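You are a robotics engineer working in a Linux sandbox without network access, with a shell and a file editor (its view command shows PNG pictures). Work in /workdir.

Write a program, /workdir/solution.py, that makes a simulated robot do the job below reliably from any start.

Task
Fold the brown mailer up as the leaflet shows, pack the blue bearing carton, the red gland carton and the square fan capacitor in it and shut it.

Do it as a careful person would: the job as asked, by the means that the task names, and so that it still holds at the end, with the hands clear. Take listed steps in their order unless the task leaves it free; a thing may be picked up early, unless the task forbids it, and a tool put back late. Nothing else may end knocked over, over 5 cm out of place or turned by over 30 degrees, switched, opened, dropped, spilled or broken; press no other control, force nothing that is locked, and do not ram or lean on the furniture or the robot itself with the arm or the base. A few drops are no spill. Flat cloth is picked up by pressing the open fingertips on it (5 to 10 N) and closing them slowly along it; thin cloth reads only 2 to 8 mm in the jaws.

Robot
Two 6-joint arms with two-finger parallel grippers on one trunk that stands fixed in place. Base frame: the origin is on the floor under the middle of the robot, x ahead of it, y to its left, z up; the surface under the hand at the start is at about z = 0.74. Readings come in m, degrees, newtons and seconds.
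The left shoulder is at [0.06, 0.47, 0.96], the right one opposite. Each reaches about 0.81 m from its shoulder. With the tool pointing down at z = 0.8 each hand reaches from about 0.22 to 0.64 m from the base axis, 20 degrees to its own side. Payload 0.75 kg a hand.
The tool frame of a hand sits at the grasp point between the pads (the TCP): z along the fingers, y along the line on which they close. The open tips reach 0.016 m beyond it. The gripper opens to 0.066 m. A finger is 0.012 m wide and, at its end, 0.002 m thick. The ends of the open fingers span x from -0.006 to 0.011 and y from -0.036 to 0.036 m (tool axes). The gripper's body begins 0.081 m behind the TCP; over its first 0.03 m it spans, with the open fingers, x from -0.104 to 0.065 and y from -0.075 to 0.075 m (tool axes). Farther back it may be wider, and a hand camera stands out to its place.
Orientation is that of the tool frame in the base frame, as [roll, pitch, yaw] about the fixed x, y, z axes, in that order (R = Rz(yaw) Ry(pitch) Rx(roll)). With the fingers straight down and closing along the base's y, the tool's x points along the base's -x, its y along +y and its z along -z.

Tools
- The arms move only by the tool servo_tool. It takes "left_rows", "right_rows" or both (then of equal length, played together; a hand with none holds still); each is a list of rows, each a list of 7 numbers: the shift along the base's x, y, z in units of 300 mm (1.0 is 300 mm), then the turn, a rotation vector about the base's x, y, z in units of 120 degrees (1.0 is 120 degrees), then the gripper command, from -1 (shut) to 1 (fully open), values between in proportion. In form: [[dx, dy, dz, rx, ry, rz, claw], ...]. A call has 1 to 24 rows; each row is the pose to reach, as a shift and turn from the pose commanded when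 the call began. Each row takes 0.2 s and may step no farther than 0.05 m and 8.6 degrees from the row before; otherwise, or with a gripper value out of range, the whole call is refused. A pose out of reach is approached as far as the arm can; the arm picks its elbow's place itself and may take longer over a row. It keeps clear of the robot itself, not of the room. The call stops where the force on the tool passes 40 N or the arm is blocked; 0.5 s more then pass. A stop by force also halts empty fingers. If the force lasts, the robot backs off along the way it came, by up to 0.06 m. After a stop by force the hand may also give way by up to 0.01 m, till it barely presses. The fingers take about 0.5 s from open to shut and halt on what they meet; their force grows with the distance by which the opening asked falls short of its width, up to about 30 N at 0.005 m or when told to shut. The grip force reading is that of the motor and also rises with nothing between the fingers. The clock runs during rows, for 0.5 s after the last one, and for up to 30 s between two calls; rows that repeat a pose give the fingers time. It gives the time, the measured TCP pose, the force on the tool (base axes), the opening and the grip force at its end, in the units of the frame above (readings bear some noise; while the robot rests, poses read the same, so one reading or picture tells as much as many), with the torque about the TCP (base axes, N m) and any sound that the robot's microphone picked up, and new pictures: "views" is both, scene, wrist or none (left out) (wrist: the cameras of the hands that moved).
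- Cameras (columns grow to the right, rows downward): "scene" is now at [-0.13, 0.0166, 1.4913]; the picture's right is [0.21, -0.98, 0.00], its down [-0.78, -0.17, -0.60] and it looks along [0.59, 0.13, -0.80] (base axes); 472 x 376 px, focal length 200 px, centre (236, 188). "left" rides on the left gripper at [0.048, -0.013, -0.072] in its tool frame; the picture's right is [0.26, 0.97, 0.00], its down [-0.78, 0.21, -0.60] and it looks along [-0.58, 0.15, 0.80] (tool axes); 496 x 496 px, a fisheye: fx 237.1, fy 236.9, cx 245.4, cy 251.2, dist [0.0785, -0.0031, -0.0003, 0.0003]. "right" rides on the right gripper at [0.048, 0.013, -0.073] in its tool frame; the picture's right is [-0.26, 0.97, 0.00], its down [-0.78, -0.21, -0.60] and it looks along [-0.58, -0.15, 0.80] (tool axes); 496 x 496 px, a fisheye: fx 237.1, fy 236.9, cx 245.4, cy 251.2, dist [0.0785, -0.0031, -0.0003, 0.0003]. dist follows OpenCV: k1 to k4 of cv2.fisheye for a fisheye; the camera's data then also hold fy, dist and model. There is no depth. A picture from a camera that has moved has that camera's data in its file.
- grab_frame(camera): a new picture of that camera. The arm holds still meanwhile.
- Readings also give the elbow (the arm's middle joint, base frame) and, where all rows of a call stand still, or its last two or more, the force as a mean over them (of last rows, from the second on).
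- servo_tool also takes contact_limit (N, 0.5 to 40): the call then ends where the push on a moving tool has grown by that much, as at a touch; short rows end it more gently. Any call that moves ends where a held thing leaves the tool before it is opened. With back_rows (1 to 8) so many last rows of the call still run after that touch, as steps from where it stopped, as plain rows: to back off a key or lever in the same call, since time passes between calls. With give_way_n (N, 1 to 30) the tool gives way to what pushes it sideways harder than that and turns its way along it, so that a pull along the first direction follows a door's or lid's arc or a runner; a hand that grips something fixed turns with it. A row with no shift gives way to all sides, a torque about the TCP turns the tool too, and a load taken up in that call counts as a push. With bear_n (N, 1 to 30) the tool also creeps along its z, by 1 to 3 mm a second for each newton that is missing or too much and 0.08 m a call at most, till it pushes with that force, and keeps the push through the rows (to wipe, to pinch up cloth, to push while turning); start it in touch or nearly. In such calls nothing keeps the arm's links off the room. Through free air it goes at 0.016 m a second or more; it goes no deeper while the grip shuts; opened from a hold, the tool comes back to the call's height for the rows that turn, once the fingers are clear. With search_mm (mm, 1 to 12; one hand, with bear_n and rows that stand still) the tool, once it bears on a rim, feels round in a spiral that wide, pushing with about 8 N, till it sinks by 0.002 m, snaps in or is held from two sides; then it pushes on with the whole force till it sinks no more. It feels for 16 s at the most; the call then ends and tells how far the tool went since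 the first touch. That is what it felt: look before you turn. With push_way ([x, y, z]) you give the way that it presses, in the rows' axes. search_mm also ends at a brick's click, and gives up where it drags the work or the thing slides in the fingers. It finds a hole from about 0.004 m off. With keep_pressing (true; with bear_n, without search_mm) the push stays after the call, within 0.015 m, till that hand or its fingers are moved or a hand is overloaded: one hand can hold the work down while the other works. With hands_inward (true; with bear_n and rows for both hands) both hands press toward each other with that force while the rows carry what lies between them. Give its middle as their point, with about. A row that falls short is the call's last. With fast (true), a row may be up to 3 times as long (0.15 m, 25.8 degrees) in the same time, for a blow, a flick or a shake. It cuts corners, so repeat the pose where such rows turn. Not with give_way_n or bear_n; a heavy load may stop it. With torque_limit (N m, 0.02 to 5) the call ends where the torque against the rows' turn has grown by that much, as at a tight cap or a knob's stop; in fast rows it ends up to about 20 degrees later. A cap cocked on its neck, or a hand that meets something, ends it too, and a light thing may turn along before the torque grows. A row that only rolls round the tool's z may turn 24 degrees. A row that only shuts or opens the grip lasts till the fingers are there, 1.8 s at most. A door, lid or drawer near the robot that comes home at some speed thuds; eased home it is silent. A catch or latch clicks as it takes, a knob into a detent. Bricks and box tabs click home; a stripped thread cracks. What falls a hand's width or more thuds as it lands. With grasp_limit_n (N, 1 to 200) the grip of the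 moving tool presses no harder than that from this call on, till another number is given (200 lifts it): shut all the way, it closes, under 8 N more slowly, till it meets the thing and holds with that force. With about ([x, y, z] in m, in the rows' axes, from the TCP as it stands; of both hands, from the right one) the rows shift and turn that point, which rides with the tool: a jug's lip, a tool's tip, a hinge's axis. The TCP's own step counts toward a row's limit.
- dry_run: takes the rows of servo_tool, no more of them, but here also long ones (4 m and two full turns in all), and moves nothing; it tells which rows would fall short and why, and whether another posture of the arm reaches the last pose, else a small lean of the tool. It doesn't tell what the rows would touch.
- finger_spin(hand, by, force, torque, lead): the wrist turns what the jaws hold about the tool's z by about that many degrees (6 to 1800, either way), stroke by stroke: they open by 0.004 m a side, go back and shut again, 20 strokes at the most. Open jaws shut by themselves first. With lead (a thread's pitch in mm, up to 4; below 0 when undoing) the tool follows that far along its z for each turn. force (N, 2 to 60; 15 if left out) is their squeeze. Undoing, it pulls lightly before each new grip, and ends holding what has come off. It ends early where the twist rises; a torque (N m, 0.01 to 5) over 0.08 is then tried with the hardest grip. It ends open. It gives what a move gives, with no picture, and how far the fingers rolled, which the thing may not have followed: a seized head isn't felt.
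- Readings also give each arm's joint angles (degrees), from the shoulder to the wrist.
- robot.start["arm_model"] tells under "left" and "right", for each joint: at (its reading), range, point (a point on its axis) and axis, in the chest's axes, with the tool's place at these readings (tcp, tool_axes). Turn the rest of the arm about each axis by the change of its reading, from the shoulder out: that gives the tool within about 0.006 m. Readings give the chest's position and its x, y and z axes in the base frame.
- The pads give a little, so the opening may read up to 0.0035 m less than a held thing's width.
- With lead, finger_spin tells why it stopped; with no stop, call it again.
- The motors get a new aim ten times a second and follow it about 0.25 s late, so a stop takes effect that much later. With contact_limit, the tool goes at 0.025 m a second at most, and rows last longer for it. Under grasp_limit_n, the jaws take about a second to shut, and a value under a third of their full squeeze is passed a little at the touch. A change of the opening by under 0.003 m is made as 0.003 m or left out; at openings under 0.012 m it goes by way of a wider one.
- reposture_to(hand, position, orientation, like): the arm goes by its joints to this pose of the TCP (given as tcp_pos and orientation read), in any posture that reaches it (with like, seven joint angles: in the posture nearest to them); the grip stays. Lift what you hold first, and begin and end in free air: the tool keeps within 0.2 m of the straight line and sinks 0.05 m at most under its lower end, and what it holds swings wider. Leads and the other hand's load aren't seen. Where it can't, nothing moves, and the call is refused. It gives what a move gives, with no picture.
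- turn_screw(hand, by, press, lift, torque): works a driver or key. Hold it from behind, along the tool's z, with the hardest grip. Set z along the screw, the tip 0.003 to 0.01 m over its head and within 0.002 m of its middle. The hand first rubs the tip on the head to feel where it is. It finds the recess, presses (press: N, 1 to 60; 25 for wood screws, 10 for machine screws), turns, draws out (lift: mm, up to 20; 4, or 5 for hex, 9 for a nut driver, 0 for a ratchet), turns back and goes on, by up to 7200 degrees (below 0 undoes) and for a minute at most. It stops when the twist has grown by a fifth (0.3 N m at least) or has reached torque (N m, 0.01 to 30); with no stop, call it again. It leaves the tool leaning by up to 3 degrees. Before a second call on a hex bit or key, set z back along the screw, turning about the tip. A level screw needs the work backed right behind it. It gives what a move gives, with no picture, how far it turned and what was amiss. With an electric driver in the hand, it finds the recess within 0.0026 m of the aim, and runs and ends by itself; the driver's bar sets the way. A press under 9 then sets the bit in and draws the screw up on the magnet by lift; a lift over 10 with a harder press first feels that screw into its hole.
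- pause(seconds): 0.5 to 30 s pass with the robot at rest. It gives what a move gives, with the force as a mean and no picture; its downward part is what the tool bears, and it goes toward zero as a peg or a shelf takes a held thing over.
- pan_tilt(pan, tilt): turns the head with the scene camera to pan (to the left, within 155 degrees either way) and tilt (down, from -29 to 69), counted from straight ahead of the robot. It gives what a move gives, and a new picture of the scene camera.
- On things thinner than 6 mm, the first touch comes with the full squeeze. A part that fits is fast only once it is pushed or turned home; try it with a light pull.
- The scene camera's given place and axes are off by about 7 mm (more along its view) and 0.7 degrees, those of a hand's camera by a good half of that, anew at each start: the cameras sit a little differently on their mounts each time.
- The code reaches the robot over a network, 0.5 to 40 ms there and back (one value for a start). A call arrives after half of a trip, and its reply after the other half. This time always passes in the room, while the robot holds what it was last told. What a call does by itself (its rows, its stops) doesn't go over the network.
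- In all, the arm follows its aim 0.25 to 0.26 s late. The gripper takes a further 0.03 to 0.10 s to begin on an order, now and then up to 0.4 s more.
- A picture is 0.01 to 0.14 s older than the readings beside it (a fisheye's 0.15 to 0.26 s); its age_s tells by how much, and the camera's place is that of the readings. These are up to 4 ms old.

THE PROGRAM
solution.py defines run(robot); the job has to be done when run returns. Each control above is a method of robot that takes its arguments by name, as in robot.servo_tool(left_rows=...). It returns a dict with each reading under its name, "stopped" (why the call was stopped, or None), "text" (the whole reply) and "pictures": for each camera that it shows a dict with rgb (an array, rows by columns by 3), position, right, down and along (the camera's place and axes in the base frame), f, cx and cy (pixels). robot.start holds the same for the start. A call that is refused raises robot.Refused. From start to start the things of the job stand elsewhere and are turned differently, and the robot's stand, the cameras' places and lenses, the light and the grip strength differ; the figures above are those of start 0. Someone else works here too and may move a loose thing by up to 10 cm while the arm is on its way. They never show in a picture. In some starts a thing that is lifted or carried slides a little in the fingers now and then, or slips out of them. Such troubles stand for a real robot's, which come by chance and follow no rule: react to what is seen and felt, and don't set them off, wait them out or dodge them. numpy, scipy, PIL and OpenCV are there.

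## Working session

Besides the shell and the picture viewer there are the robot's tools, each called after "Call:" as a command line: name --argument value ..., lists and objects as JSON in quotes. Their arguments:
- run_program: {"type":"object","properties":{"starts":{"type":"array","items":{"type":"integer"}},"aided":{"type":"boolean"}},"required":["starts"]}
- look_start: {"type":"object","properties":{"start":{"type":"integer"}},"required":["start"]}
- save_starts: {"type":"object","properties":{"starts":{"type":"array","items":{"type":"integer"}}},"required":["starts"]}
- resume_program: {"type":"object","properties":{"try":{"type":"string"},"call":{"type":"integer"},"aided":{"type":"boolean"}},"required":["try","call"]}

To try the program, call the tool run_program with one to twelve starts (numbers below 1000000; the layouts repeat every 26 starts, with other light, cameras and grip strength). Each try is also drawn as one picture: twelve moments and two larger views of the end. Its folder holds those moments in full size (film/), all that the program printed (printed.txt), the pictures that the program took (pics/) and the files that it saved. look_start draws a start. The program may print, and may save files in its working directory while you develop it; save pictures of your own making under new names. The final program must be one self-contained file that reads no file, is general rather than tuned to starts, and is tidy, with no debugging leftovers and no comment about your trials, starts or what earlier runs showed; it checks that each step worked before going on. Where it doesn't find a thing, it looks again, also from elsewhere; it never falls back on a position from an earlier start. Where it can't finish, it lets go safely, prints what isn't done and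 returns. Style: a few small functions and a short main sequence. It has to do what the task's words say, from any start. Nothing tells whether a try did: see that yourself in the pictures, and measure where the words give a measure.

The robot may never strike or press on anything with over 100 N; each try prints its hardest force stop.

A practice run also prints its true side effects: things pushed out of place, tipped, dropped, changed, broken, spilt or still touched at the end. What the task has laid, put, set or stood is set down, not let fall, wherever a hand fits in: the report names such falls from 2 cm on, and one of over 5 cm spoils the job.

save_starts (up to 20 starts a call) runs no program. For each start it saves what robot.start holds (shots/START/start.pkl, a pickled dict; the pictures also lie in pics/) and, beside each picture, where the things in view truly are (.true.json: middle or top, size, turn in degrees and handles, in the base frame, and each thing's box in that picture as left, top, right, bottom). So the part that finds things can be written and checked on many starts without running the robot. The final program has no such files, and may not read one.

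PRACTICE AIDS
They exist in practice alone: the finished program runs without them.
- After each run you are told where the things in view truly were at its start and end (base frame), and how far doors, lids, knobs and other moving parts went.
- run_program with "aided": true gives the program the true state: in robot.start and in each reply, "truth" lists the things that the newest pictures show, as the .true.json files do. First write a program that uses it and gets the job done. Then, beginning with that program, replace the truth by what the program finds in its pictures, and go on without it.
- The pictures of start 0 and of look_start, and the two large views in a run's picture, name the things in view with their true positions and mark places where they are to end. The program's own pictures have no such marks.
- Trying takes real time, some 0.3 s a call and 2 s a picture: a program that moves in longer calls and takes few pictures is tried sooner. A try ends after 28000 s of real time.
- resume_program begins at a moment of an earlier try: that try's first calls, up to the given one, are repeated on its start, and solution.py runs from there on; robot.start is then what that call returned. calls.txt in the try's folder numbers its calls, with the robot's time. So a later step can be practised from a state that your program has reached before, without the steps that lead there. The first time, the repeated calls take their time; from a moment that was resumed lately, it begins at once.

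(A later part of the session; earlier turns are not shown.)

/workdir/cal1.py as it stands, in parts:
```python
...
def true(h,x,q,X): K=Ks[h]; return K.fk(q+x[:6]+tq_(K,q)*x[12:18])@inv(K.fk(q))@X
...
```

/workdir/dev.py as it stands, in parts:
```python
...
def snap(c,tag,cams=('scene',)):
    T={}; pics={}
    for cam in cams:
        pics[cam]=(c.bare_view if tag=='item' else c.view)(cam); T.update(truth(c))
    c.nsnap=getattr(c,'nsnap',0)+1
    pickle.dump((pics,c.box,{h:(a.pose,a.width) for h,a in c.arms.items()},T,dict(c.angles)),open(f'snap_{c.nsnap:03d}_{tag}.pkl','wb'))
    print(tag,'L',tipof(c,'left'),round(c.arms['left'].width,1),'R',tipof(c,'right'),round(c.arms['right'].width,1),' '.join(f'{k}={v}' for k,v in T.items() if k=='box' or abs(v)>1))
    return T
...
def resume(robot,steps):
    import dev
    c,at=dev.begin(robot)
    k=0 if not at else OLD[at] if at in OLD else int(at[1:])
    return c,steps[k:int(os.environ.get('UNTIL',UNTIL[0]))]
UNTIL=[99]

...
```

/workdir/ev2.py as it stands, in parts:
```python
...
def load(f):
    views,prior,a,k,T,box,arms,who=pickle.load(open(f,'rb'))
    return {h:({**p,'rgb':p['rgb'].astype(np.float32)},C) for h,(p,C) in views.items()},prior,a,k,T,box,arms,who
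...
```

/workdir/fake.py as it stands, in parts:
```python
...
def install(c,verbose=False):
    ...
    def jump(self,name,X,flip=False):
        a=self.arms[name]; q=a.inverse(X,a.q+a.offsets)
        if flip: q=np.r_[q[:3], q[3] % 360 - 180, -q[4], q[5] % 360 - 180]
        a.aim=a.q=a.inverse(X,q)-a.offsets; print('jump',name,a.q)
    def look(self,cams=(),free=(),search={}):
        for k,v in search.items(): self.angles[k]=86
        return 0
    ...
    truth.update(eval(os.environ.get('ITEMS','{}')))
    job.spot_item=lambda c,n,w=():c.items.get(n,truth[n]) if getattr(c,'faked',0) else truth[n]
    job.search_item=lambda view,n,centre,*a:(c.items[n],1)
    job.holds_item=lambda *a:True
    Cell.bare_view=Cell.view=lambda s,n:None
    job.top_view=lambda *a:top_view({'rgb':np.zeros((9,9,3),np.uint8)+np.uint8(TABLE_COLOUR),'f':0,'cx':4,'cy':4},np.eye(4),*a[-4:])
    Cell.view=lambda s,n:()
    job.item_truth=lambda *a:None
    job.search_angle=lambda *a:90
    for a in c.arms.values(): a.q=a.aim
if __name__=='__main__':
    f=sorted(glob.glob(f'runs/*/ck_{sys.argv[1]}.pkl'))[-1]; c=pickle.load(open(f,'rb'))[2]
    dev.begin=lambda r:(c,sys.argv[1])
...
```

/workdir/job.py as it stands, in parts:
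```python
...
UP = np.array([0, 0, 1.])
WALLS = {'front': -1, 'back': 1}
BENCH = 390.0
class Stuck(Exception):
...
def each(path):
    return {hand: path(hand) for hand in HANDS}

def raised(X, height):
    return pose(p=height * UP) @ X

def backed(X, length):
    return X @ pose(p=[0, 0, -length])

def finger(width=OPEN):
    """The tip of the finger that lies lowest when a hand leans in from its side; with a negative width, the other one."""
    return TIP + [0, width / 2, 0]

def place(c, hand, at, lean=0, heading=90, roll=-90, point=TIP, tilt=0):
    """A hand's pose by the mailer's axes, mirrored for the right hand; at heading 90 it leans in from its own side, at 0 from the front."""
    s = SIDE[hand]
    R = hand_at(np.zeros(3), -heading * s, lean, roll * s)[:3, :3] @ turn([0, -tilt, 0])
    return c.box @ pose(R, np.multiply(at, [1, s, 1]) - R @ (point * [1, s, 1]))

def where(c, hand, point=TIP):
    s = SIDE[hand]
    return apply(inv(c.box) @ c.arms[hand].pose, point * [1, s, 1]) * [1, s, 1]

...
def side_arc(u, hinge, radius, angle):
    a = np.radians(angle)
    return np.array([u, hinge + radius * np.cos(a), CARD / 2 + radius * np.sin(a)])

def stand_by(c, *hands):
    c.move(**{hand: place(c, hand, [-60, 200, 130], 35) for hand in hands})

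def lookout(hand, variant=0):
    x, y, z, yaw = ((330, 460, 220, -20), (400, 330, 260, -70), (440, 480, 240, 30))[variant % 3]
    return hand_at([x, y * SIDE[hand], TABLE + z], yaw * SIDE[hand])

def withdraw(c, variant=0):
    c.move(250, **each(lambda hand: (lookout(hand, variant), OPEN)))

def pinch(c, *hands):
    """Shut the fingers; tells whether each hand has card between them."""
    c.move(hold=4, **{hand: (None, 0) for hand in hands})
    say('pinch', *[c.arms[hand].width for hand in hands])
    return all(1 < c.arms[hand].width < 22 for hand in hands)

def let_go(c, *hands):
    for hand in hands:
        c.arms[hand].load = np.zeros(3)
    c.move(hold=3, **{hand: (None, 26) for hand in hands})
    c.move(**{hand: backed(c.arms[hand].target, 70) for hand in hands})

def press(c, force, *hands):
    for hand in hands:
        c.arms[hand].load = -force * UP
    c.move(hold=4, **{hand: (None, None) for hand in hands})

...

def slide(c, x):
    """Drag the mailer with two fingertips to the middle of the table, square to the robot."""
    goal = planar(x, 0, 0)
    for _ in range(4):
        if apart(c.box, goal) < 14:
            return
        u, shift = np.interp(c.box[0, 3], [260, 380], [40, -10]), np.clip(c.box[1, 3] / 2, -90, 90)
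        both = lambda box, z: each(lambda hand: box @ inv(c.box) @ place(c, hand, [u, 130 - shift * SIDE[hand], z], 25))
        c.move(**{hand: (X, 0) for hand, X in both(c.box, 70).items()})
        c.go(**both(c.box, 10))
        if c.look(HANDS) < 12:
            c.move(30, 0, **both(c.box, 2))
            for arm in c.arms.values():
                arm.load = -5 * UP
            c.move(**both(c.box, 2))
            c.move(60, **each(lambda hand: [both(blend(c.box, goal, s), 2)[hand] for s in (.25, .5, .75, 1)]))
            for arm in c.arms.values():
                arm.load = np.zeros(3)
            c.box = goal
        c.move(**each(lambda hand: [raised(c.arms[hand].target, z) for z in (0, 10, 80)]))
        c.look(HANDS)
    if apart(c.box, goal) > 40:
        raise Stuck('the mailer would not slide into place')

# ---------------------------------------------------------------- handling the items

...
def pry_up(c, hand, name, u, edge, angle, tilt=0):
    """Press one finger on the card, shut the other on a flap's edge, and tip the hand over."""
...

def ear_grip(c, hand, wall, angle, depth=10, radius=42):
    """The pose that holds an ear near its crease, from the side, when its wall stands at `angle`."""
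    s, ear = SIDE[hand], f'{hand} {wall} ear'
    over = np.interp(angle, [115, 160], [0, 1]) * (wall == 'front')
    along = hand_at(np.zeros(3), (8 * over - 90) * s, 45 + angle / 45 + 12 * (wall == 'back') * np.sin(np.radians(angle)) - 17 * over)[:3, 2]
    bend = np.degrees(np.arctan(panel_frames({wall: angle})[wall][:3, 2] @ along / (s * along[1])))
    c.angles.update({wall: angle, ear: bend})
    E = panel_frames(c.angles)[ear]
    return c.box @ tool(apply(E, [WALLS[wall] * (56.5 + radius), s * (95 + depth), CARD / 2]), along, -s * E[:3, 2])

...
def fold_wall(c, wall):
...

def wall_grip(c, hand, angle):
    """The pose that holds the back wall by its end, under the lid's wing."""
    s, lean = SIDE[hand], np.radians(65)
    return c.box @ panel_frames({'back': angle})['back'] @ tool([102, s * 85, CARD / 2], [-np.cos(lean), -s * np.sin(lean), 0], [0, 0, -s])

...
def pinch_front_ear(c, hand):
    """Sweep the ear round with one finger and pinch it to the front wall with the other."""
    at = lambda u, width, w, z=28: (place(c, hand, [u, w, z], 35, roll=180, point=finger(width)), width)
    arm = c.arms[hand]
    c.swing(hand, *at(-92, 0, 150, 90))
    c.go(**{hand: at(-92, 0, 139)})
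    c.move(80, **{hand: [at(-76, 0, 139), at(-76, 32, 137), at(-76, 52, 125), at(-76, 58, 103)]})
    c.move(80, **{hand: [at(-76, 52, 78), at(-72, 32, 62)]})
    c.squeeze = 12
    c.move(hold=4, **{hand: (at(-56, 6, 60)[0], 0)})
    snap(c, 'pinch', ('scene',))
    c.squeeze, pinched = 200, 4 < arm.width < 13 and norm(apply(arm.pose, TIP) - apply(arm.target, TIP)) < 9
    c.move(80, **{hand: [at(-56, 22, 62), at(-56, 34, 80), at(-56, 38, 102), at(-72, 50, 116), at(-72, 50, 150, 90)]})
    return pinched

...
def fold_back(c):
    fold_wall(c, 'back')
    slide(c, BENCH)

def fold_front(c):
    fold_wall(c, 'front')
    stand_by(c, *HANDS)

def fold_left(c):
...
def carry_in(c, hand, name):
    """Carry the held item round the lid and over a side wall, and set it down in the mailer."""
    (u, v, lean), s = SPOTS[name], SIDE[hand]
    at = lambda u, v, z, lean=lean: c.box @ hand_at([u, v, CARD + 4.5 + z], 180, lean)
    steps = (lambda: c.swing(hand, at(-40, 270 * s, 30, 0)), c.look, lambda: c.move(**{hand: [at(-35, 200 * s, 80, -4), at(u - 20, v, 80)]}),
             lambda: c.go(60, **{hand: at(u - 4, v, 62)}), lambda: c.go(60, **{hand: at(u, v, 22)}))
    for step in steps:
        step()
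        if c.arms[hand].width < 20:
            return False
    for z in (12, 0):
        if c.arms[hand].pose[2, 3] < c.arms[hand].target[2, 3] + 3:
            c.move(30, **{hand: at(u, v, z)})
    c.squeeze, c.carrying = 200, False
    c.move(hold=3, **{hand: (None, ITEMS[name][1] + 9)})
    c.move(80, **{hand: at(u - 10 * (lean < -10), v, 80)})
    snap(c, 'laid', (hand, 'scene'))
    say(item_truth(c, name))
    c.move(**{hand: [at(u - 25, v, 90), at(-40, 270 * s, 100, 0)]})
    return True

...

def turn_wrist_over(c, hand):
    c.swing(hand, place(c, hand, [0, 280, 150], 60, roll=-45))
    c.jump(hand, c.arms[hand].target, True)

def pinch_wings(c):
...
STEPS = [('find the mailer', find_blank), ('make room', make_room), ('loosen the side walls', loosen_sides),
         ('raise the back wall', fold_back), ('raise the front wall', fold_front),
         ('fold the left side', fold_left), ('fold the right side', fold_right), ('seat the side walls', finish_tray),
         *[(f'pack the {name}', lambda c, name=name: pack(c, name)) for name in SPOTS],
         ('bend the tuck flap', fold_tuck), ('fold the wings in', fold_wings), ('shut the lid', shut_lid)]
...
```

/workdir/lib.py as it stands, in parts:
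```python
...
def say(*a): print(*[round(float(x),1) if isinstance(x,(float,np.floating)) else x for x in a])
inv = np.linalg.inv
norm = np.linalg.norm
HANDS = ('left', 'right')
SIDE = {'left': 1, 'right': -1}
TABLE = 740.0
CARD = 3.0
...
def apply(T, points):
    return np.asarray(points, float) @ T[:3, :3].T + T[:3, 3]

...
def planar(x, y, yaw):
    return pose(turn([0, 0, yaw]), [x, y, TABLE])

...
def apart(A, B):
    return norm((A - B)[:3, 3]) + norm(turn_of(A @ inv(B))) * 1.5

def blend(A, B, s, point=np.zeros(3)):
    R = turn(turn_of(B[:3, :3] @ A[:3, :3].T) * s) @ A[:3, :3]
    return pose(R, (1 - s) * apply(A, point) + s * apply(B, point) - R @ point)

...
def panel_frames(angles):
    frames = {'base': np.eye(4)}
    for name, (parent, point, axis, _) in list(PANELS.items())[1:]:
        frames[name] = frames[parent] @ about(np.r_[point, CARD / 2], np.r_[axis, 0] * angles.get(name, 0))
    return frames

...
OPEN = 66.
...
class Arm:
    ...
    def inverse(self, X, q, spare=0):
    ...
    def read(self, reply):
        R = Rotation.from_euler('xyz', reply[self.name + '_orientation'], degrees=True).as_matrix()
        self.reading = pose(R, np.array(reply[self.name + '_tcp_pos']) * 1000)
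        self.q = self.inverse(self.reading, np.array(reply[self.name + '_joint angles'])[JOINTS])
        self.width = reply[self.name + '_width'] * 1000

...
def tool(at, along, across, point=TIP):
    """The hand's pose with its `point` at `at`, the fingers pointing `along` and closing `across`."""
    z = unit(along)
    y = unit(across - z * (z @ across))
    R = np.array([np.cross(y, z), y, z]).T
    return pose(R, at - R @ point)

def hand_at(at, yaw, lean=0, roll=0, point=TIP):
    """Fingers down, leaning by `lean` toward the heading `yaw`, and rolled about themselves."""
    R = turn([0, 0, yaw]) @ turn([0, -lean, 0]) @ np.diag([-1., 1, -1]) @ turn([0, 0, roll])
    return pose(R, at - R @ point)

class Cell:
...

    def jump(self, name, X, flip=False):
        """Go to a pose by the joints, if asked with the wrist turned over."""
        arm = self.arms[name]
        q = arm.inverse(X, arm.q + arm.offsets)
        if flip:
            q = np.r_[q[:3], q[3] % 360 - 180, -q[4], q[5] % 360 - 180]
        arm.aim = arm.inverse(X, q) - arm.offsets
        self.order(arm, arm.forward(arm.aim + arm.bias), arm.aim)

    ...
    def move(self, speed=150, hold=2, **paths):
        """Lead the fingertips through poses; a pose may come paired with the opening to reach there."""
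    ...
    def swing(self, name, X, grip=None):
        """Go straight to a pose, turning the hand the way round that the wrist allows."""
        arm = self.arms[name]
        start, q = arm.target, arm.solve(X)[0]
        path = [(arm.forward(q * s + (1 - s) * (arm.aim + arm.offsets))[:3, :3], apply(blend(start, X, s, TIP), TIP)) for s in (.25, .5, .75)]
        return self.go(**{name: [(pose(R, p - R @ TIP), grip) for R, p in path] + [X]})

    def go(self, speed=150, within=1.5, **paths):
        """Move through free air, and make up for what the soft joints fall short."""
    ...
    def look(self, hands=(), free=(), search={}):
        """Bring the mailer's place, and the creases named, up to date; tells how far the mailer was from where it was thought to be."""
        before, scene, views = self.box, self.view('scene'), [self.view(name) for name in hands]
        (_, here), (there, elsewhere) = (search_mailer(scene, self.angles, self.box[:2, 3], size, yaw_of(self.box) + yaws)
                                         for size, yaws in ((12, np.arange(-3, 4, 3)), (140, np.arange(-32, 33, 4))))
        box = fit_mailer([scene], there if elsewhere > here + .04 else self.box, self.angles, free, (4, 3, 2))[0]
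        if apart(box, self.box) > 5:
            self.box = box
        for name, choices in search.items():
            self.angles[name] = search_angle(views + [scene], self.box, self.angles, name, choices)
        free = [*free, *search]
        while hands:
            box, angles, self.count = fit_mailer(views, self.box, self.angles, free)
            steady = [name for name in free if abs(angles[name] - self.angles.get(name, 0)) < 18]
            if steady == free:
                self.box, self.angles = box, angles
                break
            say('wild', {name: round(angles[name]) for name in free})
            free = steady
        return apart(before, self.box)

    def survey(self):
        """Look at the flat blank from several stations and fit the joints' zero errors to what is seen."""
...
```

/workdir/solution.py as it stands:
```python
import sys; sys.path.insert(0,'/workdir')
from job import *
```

```bash
cd /workdir && ./lg 052_start7 'MARK s8' 
```

```text
== runs/052_start7/log.txt
MARK s8 call 495 t 631.1
close blue bearing carton 90.7 [275. 489.] 62.5 [272. 487. 748.  62.   0.]
pick blue bearing carton 92.9 [276. 489.] 62.5 [272. 487. 748.  62.   0.]
down [-5.4  6.3  3.6]
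grip 45.4
look n 685 moved 0.0 [364.7   0.3  -1.1] err [ 3.7  1.3 -0.1] Linner=90/94.5 Rinner=90/85.3 Ltop=90/84.8
   F 679.6 l[ 13. -24.  -4.]
laid L [-16.2 -35.2  96.9] 55.0 R [ -26.2 -462.1  230.3] 65.9 ([0.364, -0.002, 0.741], 0.0, 0) Rtop=94.0 front=90.6 Rinner=85.4 Router=89.6 back=89.5 Ltop=84.7 Linner=94.6 Louter=89.6
[337. -35. 751. -90.   0.]
MARK s9 call 540 t 700.3
close red gland carton 82.6 [397.2 441.2] 15.0 [ 394.  440.  749. -165.    0.]
pick red gland carton 83.3 [397.2 441.2] 15.0 [ 394.  440.  749. -165.    0.]
down [-2.2 -0.3  4.5]
grip 41.0
look n 685 moved 0.0 [364.7   0.3  -1.1] err [ 0.7  2.3 -1.1] Linner=90/94.6 Rinner=90/85.4 Ltop=90/84.7
laid L [-18.7  33.4  90.5] 50.9 R [ -26.1 -462.4  231.1] 65.9 ([0.364, -0.002, 0.741], 0.0, 0) Ltop=84.7 front=90.8 Linner=94.6 Louter=89.6 back=89.5 Rtop=94.0 Rinner=85.4
[340.  35. 752.  -1.   0.]
MARK s10 call 580 t 761.6
close square fan capacitor 75.7 [ 396.3 -443.3] 157.5 [ 391. -448.  748.  162.    0.]
pick square fan capacitor 9.6 [ 412.3 -452.3] 172.5 [ 443. -465.  748.  162.    0.]
close square fan capacitor 43.1 [ 446.3 -463.3] 145.0 [ 443. -465.  748.  162.    0.]
spot square fan capacitor [  40.3  456.  -468. ] [ 15.5 236.  648. ] [  45.1  452.  -460. ] [ 443. -465.  748.  162.    0.]
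close square fan capacitor 75.4 [ 448. -461.] 162.5 [ 443. -465.  748.  162.    0.]
pick square fan capacitor 77.1 [ 447. -461.] 162.5 [ 443. -465.  748.  162.    0.]
down [0.6 0.8 3.9]
grip 46.1
look n 685 moved 0.0 [364.7   0.3  -1.1] err [ 0.7  2.3 -1.1] Linner=90/94.6 Rinner=90/85.4 Ltop=90/84.7
laid L [-41.4 459.2 220.9] 64.0 R [16.   2.  89.6] 55.7 ([0.364, -0.002, 0.741], 0.0, 0) back=89.5 front=90.8 Ltop=84.7 Rtop=94.0 Linner=94.6 Rinner=85.4 Louter=89.6 
[394.   3. 751. -91.   0.]
MARK s11 call 638 t 845.9
look r n 319 moved 5.2 [364.9   4.3  -0.3] err [ 0.9  6.3 -0.3] Linner=90/94.6 Rinner=90/85.4 Ltop=90/84.7 lid=0/0.2 tuck=0/-0.0
pinch 1.9
MARK s12 call 653 t 874.3
wild {'lid': 5, 'tuck': 41}
look l r n 395 moved 18.1 [378.6  -0.5   2.2] err [2.6 1.5 0.2] Linner=90/94.6 Rinner=90/85.4 Ltop=90/84.7 lid=5/1.5 tuck=60/61.0
pinch 1.9 1.9
down L [-20.8  84.4  77.6] 3.2 R [-20.1 -85.1  77.2] 3.5 ([0.423, 0.006, 0.741], 0.0, 0) Rwing=93.7 Lwing=92.1 Rtop=93.8 Ltop=84.6 Linner=94.7 Rinner=85.5 Louter=89.6 Router=89.6 
MARK s13 call 684 t 931.6
look r n 228 moved 8.0 [423.6  11.6  -2.7] err [3.6 1.6 0.3] Linner=90/94.7 Rinner=90/85.5 Ltop=90/84.6 lid=54/50.5 tuck=43/46.8
push [-1.1  0.7 -0.1] [-0.9  0.6 -0.1]
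corner L [-23.   87.5  78.8] 1.9 R [-29.   19.3 128.7] 56.0 ([0.42, 0.01, 0.742], -3.0, 1) Lwing=88.2 Ltop=84.6 tuck=46.8 lid=50.0 Linner=94.7 Louter=89.6 front=90.5 Rwing=88.1 Rtop=93.8 Rinner=85.6 Router=89.6
look l n 238 moved 0.8 [422.9  11.5  -2.7] err [2.9 1.5 0.3] Linner=90/94.8 Rinner=90/85.6 Ltop=90/84.6 lid=52/48.2 tuck=57/60.8
push [ 1.1  0.6 -0.1] [ 0.9  0.5 -0.1]
push [ 1.  -1.7 -0.5] [ 3.9 -3.6 -2.8]
   !! 1000.6 [' 2 (right hand): the held thing left the tool']
push [-3.8  2.7  0.6] [ 0.2 -0.5 -1.7]
push [-1.7  0.4 -1.9] [-4.4  0.2 -6.6]
push [ 0.8 -0.6  0.2] [-3.6  0.1 -7.6]
push [ 1.  -0.7  0.3] [-2.8 -0.4 -7.4]
in L [62.4 21.5 41.9] 0.0 R [-23.5  20.7  81.6] 44.2 ([0.418, 0.009, 0.741], -1.0, 0) tuck=125.0 lid=64.0 back=91.2 Lwing=88.4 front=90.4 Ltop=84.5 Louter=89.6 Rinner=85.6 Linner=94.8 Rtop=93.7
push [-1.  -0.  -1.4] [-3.7  0.5 -5.1]
push [-0.5 -0.5 -1. ] [-4.1  0.2 -5.9]
pressed L [62.2 21.5 41.9] 0.0 R [-40.2  19.1  67.2] 61.8 ([0.417, 0.008, 0.741], -1.0, 0) back=91.2 lid=91.3 tuck=88.3 front=89.2 Ltop=84.4 Lwing=89.0 Linner=94.9 Louter=89.6 Rtop=93.5 Rinner=85.8
look l r n 625 moved 6.6 [420.1   8.5  -1.3] err [ 3.1  0.5 -0.3] Linner=90/94.9 Rinner=90/85.8 Ltop=90/84.4
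lid 90
end L [-51.8 206.  122.1] 0.0 R [ -59.3 -196.4  134.8] 62.1 Ltop=84.4 Rtop=93.5 Louter=89.6 Linner=94.9 Lwing=89.0 Router=89.6 Rwing=89.0 Rinner=85.8 lid=91.3 front=89.2 tuck=88.3
MARK s14 call 756 t 1030.5
```

```bash
cd /workdir && ls runs/052_start7 | head -20; sed -n 518,542p runs/052_start7/calls.txt | cut -c1-250
```

```text
calls.txt
ck_s1.pkl
ck_s10.pkl
ck_s11.pkl
ck_s12.pkl
ck_s13.pkl
ck_s14.pkl
ck_s2.pkl
ck_s3.pkl
ck_s4.pkl
ck_s5.pkl
ck_s6.pkl
ck_s7.pkl
ck_s8.pkl
ck_s9.pkl
film
film.png
log.txt
look_001.pkl
look_002.pkl
518 666.9 s grab_frame
519 666.9 s grab_frame
520 667.0 s grab_frame
521 670.3 s servo_tool
522 671.9 s servo_tool
523 673.0 s servo_tool
524 674.1 s servo_tool
525 675.3 s servo_tool
526 677.0 s servo_tool
527 678.5 s servo_tool
528 679.6 s servo_tool
529 680.7 s servo_tool
530 682.9 s servo_tool
531 684.6 s servo_tool
532 684.6 s grab_frame
533 684.6 s grab_frame
534 688.0 s servo_tool
535 693.4 s servo_tool
536 695.9 s servo_tool
537 697.0 s servo_tool
538 698.2 s servo_tool
539 699.3 s servo_tool
540 700.3 s pause
541 703.1 s servo_tool
542 704.2 s servo_tool
```

```bash
cd /workdir && python3 - <<'E'
s=open('lib.py').read()
s=s.replace('''    def jump(self, name, X, flip=False):
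        """Go to a pose by the joints, if asked with the wrist turned over."""
        arm = self.arms[name]
        q = arm.inverse(X, arm.q + arm.offsets)
        if flip:
''','''    def jump(self, name, X, over=False):
        """Go to a pose by the joints, with the wrist the usual way or turned over."""
        arm = self.arms[name]
        q = arm.inverse(X, arm.q + arm.offsets)
        if (q[4] < 0) != over:
''')
open('lib.py','w').write(s)
s=open('fake.py').read()
s=s.replace("if flip: q=","if (q[4]<0)!=flip: q=")
open('fake.py','w').write(s)
s=open('job.py').read()
s=s.replace('''    c.move(250, **each(lambda hand: (lookout(hand, variant), OPEN)))
''','''    c.move(250, **each(lambda hand: (lookout(hand, variant), OPEN)))
    for hand in HANDS:
        if c.arms[hand].q[4] < 0:
            c.jump(hand, lookout(hand, variant))
''')
a=s.index('def slide(c, x):'); b=s.index('# ---------------------------------------------------------------- handling the items')
s=s[:a]+'''def touch_point(c, hand):
    """A point of the flat card that the hand reaches with ease."""
    rows = [(-10, 220), (15, 220), (40, 220)] + [(80, 130)] * ('back' not in c.angles)
    points = np.array([(u, SIDE[hand] * w, 0) for u, most in rows for w in range(40, most + 1, 10)])
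    wish = [max(c.box[0, 3] - 10, 310), c.box[1, 3] / 2 + 130 * SIDE[hand], TABLE]
    return points[norm(apply(c.box, points) - wish, axis=1).argmin()]

def slide(c, x):
    """Drag the mailer with two fingertips to the middle of the table, square to the robot."""
    goal = planar(x, 0, 0)
    for _ in range(4):
        if apart(c.box, goal) < 14:
            return
        points = each(lambda hand: touch_point(c, hand))
        both = lambda box, z: each(lambda hand: hand_at(apply(box, points[hand] + z * UP), -90 * SIDE[hand], 25, -90 * SIDE[hand]))
        c.move(**{hand: (X, 0) for hand, X in both(c.box, 70).items()})
        c.go(**both(c.box, 10))
        if c.look(HANDS) < 12:
            c.move(30, 0, **both(c.box, 2))
            press(c, 5, *HANDS)
            c.move(60, **each(lambda hand: [both(blend(c.box, goal, s), 2)[hand] for s in (.25, .5, .75, 1)]))
            press(c, 0, *HANDS)
            c.box = goal
        c.move(**each(lambda hand: [raised(c.arms[hand].target, z) for z in (10, 80)]))
        c.look(HANDS)
    if apart(c.box, goal) > 40:
        raise Stuck('the mailer would not slide into place')

'''+s[b:]
s=s.replace('''    slide(c, x)
    c.survey()
''','''    slide(c, x)
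    withdraw(c)
    c.survey()
''')
a=s.index('def ear_grip('); b=s.index('def wall_grip(')
s=s[:a]+'''def ear_grip(c, hand, wall, angle, steep=0):
    """The pose that holds an ear near its crease, from the side, when its wall stands at `angle`; a steep hand bends the ear back."""
    s, ear = SIDE[hand], f'{hand} {wall} ear'
    lean = 45 + angle / 45 + 12 * (wall == 'back') * np.sin(np.radians(angle)) - np.interp(angle, [105, 155], [0, steep])
    along = hand_at(np.zeros(3), -90 * s, lean)[:3, 2]
    bend = np.degrees(np.arctan(panel_frames({wall: angle})[wall][:3, 2] @ along / (s * along[1])))
    E = panel_frames({wall: angle, ear: bend})[ear]
    return c.box @ tool(apply(E, [WALLS[wall] * 98.5, s * 105, CARD / 2]), along, -s * E[:3, 2])

def reach_under_ears(c, wall):
    at = lambda hand, r, a, width, z=0: (place(c, hand, side_arc((98.5 - 6 * (r > 30)) * WALLS[wall], 95, r, a) + z * UP, 45 + 10 * (a < 20), point=finger(width)), width)
    c.move(**each(lambda hand: at(hand, 75, 0, OPEN, 60)))
    c.go(**each(lambda hand: at(hand, 66, 0, OPEN, 8)))
    c.look(HANDS, [f'{hand} {wall} ear' for hand in HANDS])
    c.go(40, **each(lambda hand: at(hand, 58, 0, OPEN, 3)))
    c.move(60, **each(lambda hand: [at(hand, 41, 6, OPEN), at(hand, 41, 35, 40), at(hand, 24, 33, 16)]))
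    c.move(40, **each(lambda hand: (ear_grip(c, hand, wall, 0), 12)))

def reach_over_ears(c, wall):
    at = lambda hand, length: (backed(ear_grip(c, hand, wall, c.angles[wall]), length), 44)
    c.move(**each(lambda hand: at(hand, 70)))
    c.look(HANDS, [wall])
    c.go(80, **each(lambda hand: [at(hand, 45), at(hand, 0)]))

def overbend(c, wall, reach, most, steep=0):
    """Hold a wall by both ears and roll it far past upright, since the crease springs back."""
    arc = lambda a, b: each(lambda hand: [ear_grip(c, hand, wall, t, steep) for t in np.linspace(a, b, int(abs(b - a) / 9) + 2)[1:]])
    for _ in range(3):
        reach(c, wall)
        if pinch(c, *HANDS):
            break
        let_go(c, *HANDS)
    else:
        raise Stuck(f'the ears of the {wall} wall could not be held')
    c.move(**arc(c.angles.get(wall, 0), most))
    snap(c, 'over', ('scene',))
    c.move(**arc(most, 100))
    let_go(c, *HANDS)
    c.angles.update({wall: 82, **{f'{hand} {wall} ear': -6 - steep for hand in HANDS}})
    c.look(HANDS, search={wall: np.arange(2, 100, 12)})
    snap(c, 'free', ('scene', 'left'))
    if c.angles[wall] < 60:
        raise Stuck(f'the {wall} wall would not stay up')

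def loosen_ears(c, wall):
    stand_by(c, *HANDS)
    for hand in HANDS:
        pry_up(c, hand, f'{hand} {wall} ear', 80 * WALLS[wall], 147.3, 33, tilt=30 * (wall == 'back'))

def set_wrists(c, over, wall):
    beside = each(lambda hand: place(c, hand, [60 * WALLS[wall], 230, 130], 50, roll=-90 if wall == 'back' else -30))
    for hand in HANDS:
        c.swing(hand, beside[hand])
        c.jump(hand, beside[hand], over)

'''+s[b:]
s=s.replace('''    fold_wall(c, 'back')
    slide(c, BENCH)
''','''    loosen_ears(c, 'back')
    set_wrists(c, True, 'back')
    overbend(c, 'back', reach_under_ears, 160)
    set_wrists(c, False, 'back')
    slide(c, BENCH)
''')
s=s.replace('''    fold_wall(c, 'front')
    stand_by(c, *HANDS)
''','''    """The wrists can't roll far enough in one go, so the ears are taken twice."""
    loosen_ears(c, 'front')
    overbend(c, 'front', reach_under_ears, 156)
    set_wrists(c, True, 'front')
    overbend(c, 'front', reach_over_ears, 178, 34)
    set_wrists(c, False, 'front')
    stand_by(c, *HANDS)
''')
s=s.replace('''def turn_wrist_over(c, hand):
    c.swing(hand, place(c, hand, [0, 280, 150], 60, roll=-45))
    c.jump(hand, c.arms[hand].target, True)
''','''def set_wrist(c, hand, over):
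    c.swing(hand, place(c, hand, [0, 280, 150], 60, roll=-45))
    c.jump(hand, c.arms[hand].target, over)
''')
s=s.replace("        turn_wrist_over(c, hand)\n","        set_wrist(c, hand, True)\n").replace("    turn_wrist_over(c, hand)\n","    set_wrist(c, hand, False)\n")
open('job.py','w').write(s)
E
cat > t1.py <<'E'
import pickle,numpy as np
from job import *
import job
c=pickle.load(open(f'runs/052_start2/ck_s4.pkl','rb'))[2]
for hand in HANDS[:1]:
    a=c.arms[hand]
    for roll in (-90,-45,-30,0,20):
        print(roll,a.inverse(place(c,hand,[-60,230,130],50,roll=roll),a.q))
    q=a.inverse(place(c,hand,[-60,200,130],35),a.q)
    for t in list(range(70,175,10))+[178]:
        X=ear_grip(c,hand,'front',t,34); q=a.inverse(X,q,-720)
        print(t,q,(inv(c.box)@X)[:3,2]*10,(inv(c.box)@X)[:3,0]*10)
E
python3 t1.py
```

```text
-90 [ 14.8   8.1 135.   72.1  51.4 -41.8]
-45 [ 15.1   7.7 135.   72.1  51.3 -86.3]
-30 [  15.2    7.6  135.1   72.1   51.3 -101.2]
0 [  15.3    7.4  135.4   72.2   51.1 -131.3]
20 [  15.4    7.2  135.6   72.3   51.1 -151.4]
70 [ 38.1  28.3 124.7  97.8  35.8  11.5] [ 0.  -7.3 -6.9] [-4.5 -6.1  6.5]
80 [ 37.4  28.6 124.   96.7  36.2  25.3] [ 0.  -7.3 -6.8] [-2.4 -6.7  7.1]
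90 [ 36.8  29.  123.2  95.8  36.6  39.4] [ 0.  -7.3 -6.8] [-0.  -6.8  7.3]
100 [ 36.3  29.5 122.3  95.   37.   53.4] [ 0.  -7.3 -6.8] [ 2.3 -6.6  7.1]
110 [ 37.   29.  120.3  88.6  34.2  74.7] [ 0.  -7.  -7.2] [ 4.6 -6.4  6.2]
120 [ 39.1  28.2 116.8  73.   30.  107.6] [ 0.  -6.1 -7.9] [ 6.9 -5.8  4.4]
130 [ 41.3  28.4 112.6  54.2  28.8 142.7] [ 0.  -5.1 -8.6] [ 8.5 -4.5  2.7]
140 [ 43.5  29.6 107.6  36.2  30.9 173.9] [ 0.  -4.1 -9.1] [ 9.5 -3.   1.3]
150 [ 45.5  31.7 102.2  21.9  35.4 197.8] [ 0.  -3.  -9.5] [ 9.8 -1.6  0.5]
160 [ 46.3  33.6  99.   16.6  38.1 207.8] [ 0.  -2.5 -9.7] [10.  -0.9  0.2]
170 [ 45.9  34.8  98.5  17.2  37.4 209.4] [ 0.  -2.6 -9.7] [10.  -0.4  0.1]
178 [ 45.7  35.7  98.2  17.8  36.8 210.7] [ 0.  -2.6 -9.7] [10.  -0.1  0. ]
```

```bash
cd /workdir && python3 - <<'E'
s=open('job.py').read()
s=s.replace("roll=-90 if wall == 'back' else -30))","roll=-90 if wall == 'back' else -175))")
s=s.replace("length), 44)\n","length), 54)\n").replace("-6 - steep for hand","-8 - .7 * steep for hand")
s=s.replace("at(-92, 0, 150, 90))\n    c.go(**{hand: at(-92, 0, 139)})","at(-104, 0, 146, 90))\n    c.go(**{hand: at(-104, 0, 132)})")
s=s.replace("""    for step in steps:
        step()
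""","""    for step in steps:
        step()
        say('carry', where(c, hand), c.reply[hand + '_contact_force'], c.arms[hand].q, c.arms[hand].bias)
""")
open('job.py','w').write(s)
E
UNTIL=6 python3 fake.py s1 -v 2>&1 | cut -c1-250 | tail -60
```

```text
Traceback (most recent call last):
  File "/workdir/fake.py", line 100, in <module>
    import solution; solution.run(c.robot)
                     ~~~~~~~~~~~~^^^^^^^^^
  File "/workdir/job.py", line 721, in run
    steps[0][1](c)
    ~~~~~~~~~~~^^^
  File "/workdir/job.py", line 250, in make_room
    c.depth = free_depth(c.view('scene'))
              ~~~~~~~~~~^^^^^^^^^^^^^^^^^
  File "/workdir/lib.py", line 217, in free_depth
    rgb, P = top_view(*view, (700, 0), (160, 240), 4, TABLE)
             ~~~~~~~~^^^^^^^^^^^^^^^^^^^^^^^^^^^^^^^^^^^^^^^
TypeError: top_view() missing 1 required positional argument: 'step'
```

```bash
cd /workdir && sed -i "s/    job.search_angle=lambda \*a:90/    job.search_angle=lambda *a:90; job.free_depth=lambda v:700; Cell.survey=lambda s:True/" fake.py && sed -i "s/f=sorted(glob.glob(f'runs\/\*\/ck_{sys.argv\[1\]}.pkl'))\[-1\]/f=sorted(glob.glob(f'runs\/{os.environ.get(\"RUN\",\"*\")}\/ck_{sys.argv[1]}.pkl'))[-1]/" fake.py && RUN=052_start2 UNTIL=6 python3 fake.py s2 -v 2>&1 | cut -c1-250 | tail -60
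```

```text
  let_go:67 {'l finger/left inner': 0, 'r finger/right inner': 0}
  let_go:68 {'l finger/left inner': 0, 'r finger/right inner': 0}
jump left [ 15.6  13.6 126.4  66.2  51.8 -36.7]
jump right [ 16.7   8.4 134.6  70.2  48.3 -40.3]
  slide:108 {'r finger/right wing': 0, 'l dq': 16, 'r dq': 14}
  slide:109 {'l finger/left inner': 0, 'r finger/right wing': 0, 'r finger/right inner': 0, 'r rail/right wing': 0, 'l rail/left wing': 6, 'r finger/right back ear': 3}
  slide:111 {'l finger/left inner': 0, 'l rail/left wing': 5, 'r finger/right back ear': 1, 'r finger/right wing': 7, 'r finger/right inner': 0, 'r rail/right wing': 0}
  press:73 {'l finger/left inner': 0, 'l rail/left wing': 5, 'r finger/right back ear': 1, 'r finger/right inner': 0, 'r rail/right wing': 0}
  slide:113 {'l finger/left inner': 0, 'l rail/left wing': 0, 'r finger/right back ear': 0, 'r finger/right wing': 7, 'r finger/right inner': 0, 'r rail/right wing': 0, 'l finger/left back ear': 0, 'r fish/right wing': 6}
  slide:116 {'l finger/left inner': 0, 'l rail/left wing': 6, 'r finger/right back ear': 4, 'r finger/right wing': 0, 'r finger/right inner': 0, 'r rail/right wing': 0}
MARK s4 64
  pry_up:270 {'l finger/left inner': 6}
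  pry_up:272 {'l finger/left inner': 5}
  pry_up:273 {'l finger/left inner': 5}
  press:73 {'l finger/left inner': 5}
  pry_up:277 {'l finger/left inner': 2}
  pry_up:282 {'l finger/left inner': 3}
  pry_up:270 {'r finger/right inner': 6}
  pry_up:272 {'r finger/right inner': 5}
  pry_up:273 {'r finger/right inner': 5}
  press:73 {'r finger/right inner': 5}
  pry_up:277 {'r finger/right inner': 2}
  pry_up:282 {'r finger/right inner': 3}
  reach_under_ears:311 {'l finger/left front ear': 7, 'l rail/left inner': 8, 'r finger/right front ear': 7, 'r rail/right inner': 8}
  pinch:60 {'l rail/left inner': 8, 'r rail/right inner': 8}
  overbend:329 {'l rail/left inner': 8, 'r rail/right inner': 8, 'l finger/left front ear': 8, 'r finger/right front ear': 8, 'l finger/left inner': 0, 'r finger/right inner': 0, 'l fish/left inner': 7, 'r fish/right inner': 7}
  overbend:331 {'l finger/left inner': 0, 'r finger/right inner': 0}
  let_go:67 {'l finger/left inner': 0, 'r finger/right inner': 0}
  let_go:68 {'l finger/left inner': 4, 'r finger/right inner': 4}
jump left [  16.7    8.9  134.6 -108.8  -52.6 -135.1]
jump right [  16.6    8.3  135.3 -110.8  -51.6 -136.8]
  reach_over_ears:317 {'l finger/left inner': 7, 'r finger/right inner': 7}
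  pinch:60 {'l finger/left inner': 5, 'r finger/right inner': 5, 'l finger/left front ear': 1, 'r finger/right front ear': 1}
  overbend:329 {'l finger/left front ear': 1, 'l finger/left inner': 0, 'r finger/right front ear': 1, 'r finger/right inner': 0}
  overbend:331 {'l finger/left front ear': 2, 'r finger/right front ear': 2, 'l finger/left inner': 0, 'r finger/right inner': 0}
  let_go:67 {'l finger/left front ear': 1, 'l finger/left inner': 0, 'r finger/right front ear': 1, 'r finger/right inner': 0}
  let_go:68 {'l finger/left inner': 4, 'r finger/right inner': 4}
jump left [ 16.7   8.9 134.6  71.3  48.4  44.9]
jump right [ 16.6   8.3 135.3  69.2  49.5  43.2]
MARK s5 113
  hold_back_wall:358 {'r finger/right inner': 0, 'r rail/right inner': 2, 'r fish/right inner': 0}
  pinch:60 {'r finger/right back ear': 1, 'r finger/right inner': 0, 'r rail/right inner': 2, 'r fish/right inner': 0, 'r finger/right wing': 5}
  hold_back_wall:361 {'r finger/right back ear': 1, 'r finger/right wing': 5, 'r finger/right inner': 0, 'r rail/right inner': 2, 'r fish/right inner': 0}
  sweep_back_ear:370 {'l finger/left back ear': 7}
  sweep_back_ear:371 {'l finger/left inner': 0, 'l rail/left inner': 0, 'l rail/left wing': 7, 'l d405/left wing': 4}
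  sweep_back_ear:373 {'l finger/left inner': 0, 'l rail/left inner': 0}
  pinch_front_ear:382 {'l finger/left inner': 0, 'l finger/left front ear': 0}
  pinch_front_ear:383 {'l finger/left front ear': 0}
  pinch_front_ear:385 {'l finger/front': 0, 'l finger/left front ear': 0}
  pinch_front_ear:388 {'l finger/front': 0, 'l finger/left front ear': 0, 'l finger/left inner': 0}
  roll_side:425 {'l finger/left inner': 0}
  roll_side:425 {'l finger/left inner': 0}
  roll_side:425 {'l finger/left inner': 7, 'l d405/left wing': 6, 'l dq': 16}
  roll_side:425 {'l dq': 21}
  roll_side:425 {'l finger/left front ear': 6, 'l d405/lid': 8, 'l d405/tuck': 8}
  roll_side:425 {'l finger/left front ear': 5, 'l d405/lid': 8, 'l d405/tuck': 8}
  pinch:60 {'l finger/left front ear': 4, 'l d405/lid': 8, 'l d405/tuck': 8}
  roll_side:428 {'l finger/left front ear': 0, 'l d405/lid': 7, 'l d405/tuck': 8}
MARK s6 146
  withdraw:53 {'l finger/left front ear': 1, 'l finger/left outer': 0, 'l finger/left top': 0, 'l finger/left inner': 2, 'r finger/right back ear': 7, 'r finger/right wing': 5, 'r finger/right inner': 4}
```

```bash
cd /workdir && python3 - <<'E'
s=open('job.py').read()
s=s.replace("rows = [(-10, 220), (15, 220), (40, 220)] + [(80, 130)] * ('back' not in c.angles)","rows = [(-10, 150)] if 'back' in c.angles else [(-10, 220), (15, 220), (40, 220), (80, 130)]")
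open('job.py','w').write(s)
s=open('fake.py').read()
s=s.replace("self.angles[k]=86","self.angles[k]=min(max(v),86)")
open('fake.py','w').write(s)
E
RUN=052_start2 UNTIL=5 python3 fake.py s2 -v 2>&1 | cut -c1-250 | tail -40
cat > t2.py <<'E'
import pickle,glob,json,numpy as np,fake,dev,job
from lib import *
for k in range(26):
    t=[t for t in json.load(open(glob.glob(f'shots/{k}/pics/*scene.true.json')[0])) if t['name']=='brown mailer'] if 0 else None
E
ls shots/4 shots/4/pics; head -c 600 shots/4/pics/*scene.true.json
```

```text
MARK s3 17
  pry_up:269 {'l dq': 16}
  stand_by:46 {'l dq': 16}
  pry_up:269 {'r dq': 17}
  stand_by:46 {'r dq': 17}
jump left [  15.6   13.5  126.4 -113.8  -56.   143.3]
jump right [  16.6    8.3  134.6 -109.8  -50.3  139.7]
  reach_under_ears:311 {'l finger/left back ear': 3, 'r finger/right back ear': 3}
  pinch:60 {'l finger/left back ear': 5, 'r finger/right back ear': 5}
  overbend:329 {'l finger/left back ear': 7, 'r finger/right back ear': 7, 'l rail/left inner': 0, 'r rail/right inner': 0, 'r plate d405': 13}
  overbend:331 {'l rail/left inner': 0, 'r rail/right inner': 0}
jump left [ 15.6  13.6 126.4  66.2  51.8 -36.7]
jump right [ 16.7   8.4 134.6  70.2  48.3 -40.3]
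  slide:108 {'r dq': 17, 'l dq': 17}
  slide:113 {'l rail/left wing': 0, 'r rail/right wing': 0, 'r finger/right back ear': 0, 'r finger/right wing': 6, 'l finger/left back ear': 0, 'r fish/right wing': 5}
  press:73 {'l finger/left back ear': 2, 'l rail/left wing': 2, 'r rail/right wing': 2, 'r fish/right wing': 7}
MARK s4 64
  reach_under_ears:310 {'l rail/left inner': 6, 'r rail/right inner': 6}
  reach_under_ears:311 {'l finger/left front ear': 3, 'r finger/right front ear': 3, 'l rail/left inner': 6, 'r rail/right inner': 6}
  pinch:60 {'l finger/left front ear': 5, 'l rail/left inner': 6, 'r finger/right front ear': 5, 'r rail/right inner': 6}
  overbend:329 {'l finger/left front ear': 7, 'r finger/right front ear': 7, 'l rail/left inner': 0, 'r rail/right inner': 0}
  overbend:331 {'l rail/left inner': 2, 'r rail/right inner': 2}
jump left [  16.7    8.9  134.6 -108.8  -52.6 -135.1]
jump right [  16.6    8.3  135.3 -110.8  -51.6 -136.8]
  pinch:60 {'l finger/left front ear': 1, 'r finger/right front ear': 1}
  overbend:329 {'l finger/left front ear': 1, 'r finger/right front ear': 1}
  overbend:331 {'l finger/left front ear': 2, 'r finger/right front ear': 2}
  let_go:67 {'l finger/left front ear': 1, 'r finger/right front ear': 1}
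jump left [ 16.7   8.9 134.6  71.3  48.4  44.9]
jump right [ 16.6   8.3 135.3  69.2  49.5  43.2]
MARK s5 113
shots/4:
pics
start.pkl

shots/4/pics:
000_left.json
000_left.png
000_left.true.json
000_right.json
000_right.png
000_right.true.json
000_scene.json
000_scene.png
000_scene.true.json
{"time_s": 0.0, "things": [{"name": "brown mailer", "centre": [0.329, -0.042, 0.741], "size": [0.196, 0.113, 0.003], "yaw": -128.0, "tilt": 0, "foot_top_z": [0.74, 0.743], "box": [217, 213, 280, 266]}, {"name": "blue bearing carton", "centre": [0.478, 0.204, 0.748], "size": [0.046, 0.046, 0.016], "yaw": -144.0, "tilt": 0, "foot_top_z": [0.74, 0.756], "box": [177, 196, 193, 211]}, {"name": "brown mailer inside", "top": [0.332, -0.044, 0.743], "size": [0.152, 0.086], "yaw": -128.0}, {"name": "red gland carton", "centre": [0.473, 0.348, 0.749], "size": [0.042, 0.042, 0.018], "yaw": -106.0, "tilt"
```

```bash
cd /workdir && sed -i 's/^UNTIL=\[99\]/UNTIL=[7]/' dev.py
```

```text
(no output)
```

Call:
resume_program --try "052_start2" --call 302 --aided true

```text
start 2: the program crashed; ended at 378 s after 0 calls; force stops 0; side effects: none; picture: runs/053_start2/film.png
truly, at the start (base frame, m): brown mailer middle [0.265, 0.025, 0.741], turned -108.0 degrees; blue bearing carton middle [0.446, 0.383, 0.748], turned -71.0 degrees; brown mailer inside top [0.269, 0.024, 0.743], turned -108.0 degrees; red gland carton middle [0.489, 0.257, 0.749], turned -172.0 degrees; square fan capacitor middle [0.387, -0.239, 0.748], turned -104.0 degrees; brown mailer left inner wall middle [0.328, 0.214, 0.741], turned to 0.0 degrees (shut 90.0, open 0.0); brown mailer left wall top middle [0.317, 0.181, 0.741], turned to 0.0 degrees (shut 90.0, open 0.0); brown mailer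 left back ear middle [0.385, 0.112, 0.741], turned to 0.0 degrees (shut 90.0, open 0.0); brown mailer left outer wall middle [0.306, 0.148, 0.741], turned to -0.0 degrees (shut 90.0, open 0.0); brown mailer right back ear middle [0.31, -0.116, 0.741], turned to 0.0 degrees (shut 90.0, open 0.0); brown mailer left lid wing middle [0.466, 0.075, 0.741], turned to 0.0 degrees (shut 90.0, open 0.0); brown mailer right outer wall middle [0.224, -0.098, 0.741], turned to -0.0 degrees (shut 90.0, open 0.0); brown mailer back wall middle [0.349, -0.003, 0.741], turned to -0.0 degrees (shut 90.0, open 0.0); brown mailer right wall top middle [0.213, -0.132, 0.741], turned to 0.0 degrees (shut 90.0, open 0.0); brown mailer left front ear middle [0.221, 0.166, 0.741], turned to -0.0 degrees (shut 90.0, open 0.0); brown mailer right inner wall middle [0.203, -0.164, 0.741], turned to 0.0 degrees (shut 90.0, open 0.0)
truly, at the end (base frame, m): brown mailer middle [0.385, -0.002, 0.742], turned -91.0 degrees; blue bearing carton middle [0.41, 0.435, 0.748], turned -71.0 degrees; brown mailer inside top [0.389, -0.002, 0.743], turned -91.0 degrees; red gland carton middle [0.332, 0.437, 0.749], turned -172.0 degrees; square fan capacitor middle [0.409, -0.446, 0.748], turned -105.0 degrees; brown mailer left lid wing middle [0.487, 0.106, 0.851], turned to 0.8 degrees (shut 90.0, open 0.0); brown mailer right lid wing middle [0.483, -0.114, 0.852], turned to 0.8 degrees (shut 90.0, open 0.0); brown mailer right back ear middle [0.452, -0.124, 0.769], turned to -4.4 degrees (shut 90.0, open 0.0); brown mailer left back ear middle [0.458, 0.116, 0.768], turned to -6.5 degrees (shut 90.0, open 0.0); brown mailer left outer wall middle [0.388, 0.128, 0.741], turned to -0.0 degrees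 (shut 90.0, open 0.0); brown mailer right outer wall middle [0.383, -0.132, 0.741], turned to -0.0 degrees (shut 90.0, open 0.0); brown mailer right wall top middle [0.382, -0.167, 0.742], turned to 0.2 degrees (shut 90.0, open 0.0); brown mailer left wall top middle [0.388, 0.163, 0.742], turned to 0.1 degrees (shut 90.0, open 0.0); brown mailer right inner wall middle [0.382, -0.2, 0.751], turned to 16.9 degrees (shut 90.0, open 0.0); brown mailer left inner wall middle [0.389, 0.195, 0.751], turned to 18.3 degrees (shut 90.0, open 0.0); brown mailer lid middle [0.486, -0.004, 0.851], turned to -0.1 degrees (shut 90.0, open 0.0)
truly, parts that move: brown mailer left inner wall turns from 90 (shut) to 0 (open) degrees: 0 at the start, 0 to 48.2 on the way, 18.3 at the end; brown mailer left wall top turns from 90 (shut) to 0 (open) degrees: 0 at the start, -1.3 to 1 on the way, 0.1 at the end; brown mailer left back ear turns from 90 (shut) to 0 (open) degrees: 0 at the start, -34.4 to 44.7 on the way, -6.5 at the end; brown mailer left outer wall turns from 90 (shut) to 0 (open) degrees: -0 at the start, -0.1 to 0.6 on the way, -0 at the end; brown mailer right back ear turns from 90 (shut) to 0 (open) degrees: 0 at the start, -33.8 to 43.6 on the way, -4.4 at the end; brown mailer left lid wing turns from 90 (shut) to 0 (open) degrees: 0 at the start, 0 to 0.8 on the way, 0.8 at the end; brown mailer right outer wall turns from 90 (shut) to 0 (open) degrees: -0 at the start, -0.3 to 0.4 on the way, -0 at the end; brown mailer back wall turns from 90 (shut) to 0 (open) degrees: -0 at the start, -0.5 to 101.2 on the way, 82 at the end
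Traceback (most recent call last):
  File "/workdir/job.py", line 717, in run
    c, steps = Cell(robot), list(STEPS)
               ~~~~^^^^^^^
  File "/workdir/lib.py", line 420, in __init__
    self.arms = {name: Arm(name, robot.start) for name in HANDS}
                       ~~~^^^^^^^^^^^^^^^^^^^
  File "/workdir/lib.py", line 335, in __init__
    self.mount = inv(self.reading) @ stated_camera(start['pictures'][name])
                                                   ~~~~~~~~~~~~~~~~~^^^^^^
KeyError: 'left'
```

```bash
cd /workdir; ./lg 053
```

```text
ls: cannot access 'runs/053*/log.txt': No such file or directory
```

```bash
cd /workdir && python3 - <<'E'
s=open('job.py').read()
s=s.replace("""    c, steps = Cell(robot), list(STEPS)
    c, steps = resume(robot, steps)  # dev
""","""    c, steps = resume(robot, list(STEPS))
""")
open('job.py','w').write(s)
E
cat > build.py <<'E'
"""lib.py + job.py -> final.py, without the development hooks"""
import re,ast,sys
src=open('lib.py').read()+'\n'+open('job.py').read()
src=src.replace('resume(robot, list(STEPS))','Cell(robot), list(STEPS)').replace('box, angles, self.count = fit_mailer','box, angles, _ = fit_mailer')
out=[l for l in src.split('\n') if not re.match(r'\s*(say|snap|mark)\(|from dev import|def say\(',l) and not l.endswith('# dev')]
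src='\n'.join(out)
src=re.sub(r'\n{3,}','\n\n',src)
src=re.sub(r'\n\n(?=def |class |# ----)','\n\n\n',src)
src=re.sub(r'(# ----[^\n]*)\n\n\n',r'\1\n\n',src)
src=re.sub(r'(\n    [^\n]*)\n\n(?=[A-Z])',r'\1\n\n\n',src)
head='"""Fold the mailer, pack the two cartons and the capacitor in it, and shut it.\n\nLengths are in mm and angles in degrees.\n"""\n'
src=head+src
ast.parse(src); open('final.py','w').write(src); print(len(src.split('\n')),'lines')
E
python3 build.py; python3 -m pyflakes final.py 2>&1 | head
```

```text
1447 lines
python3.13: No module named pyflakes
```

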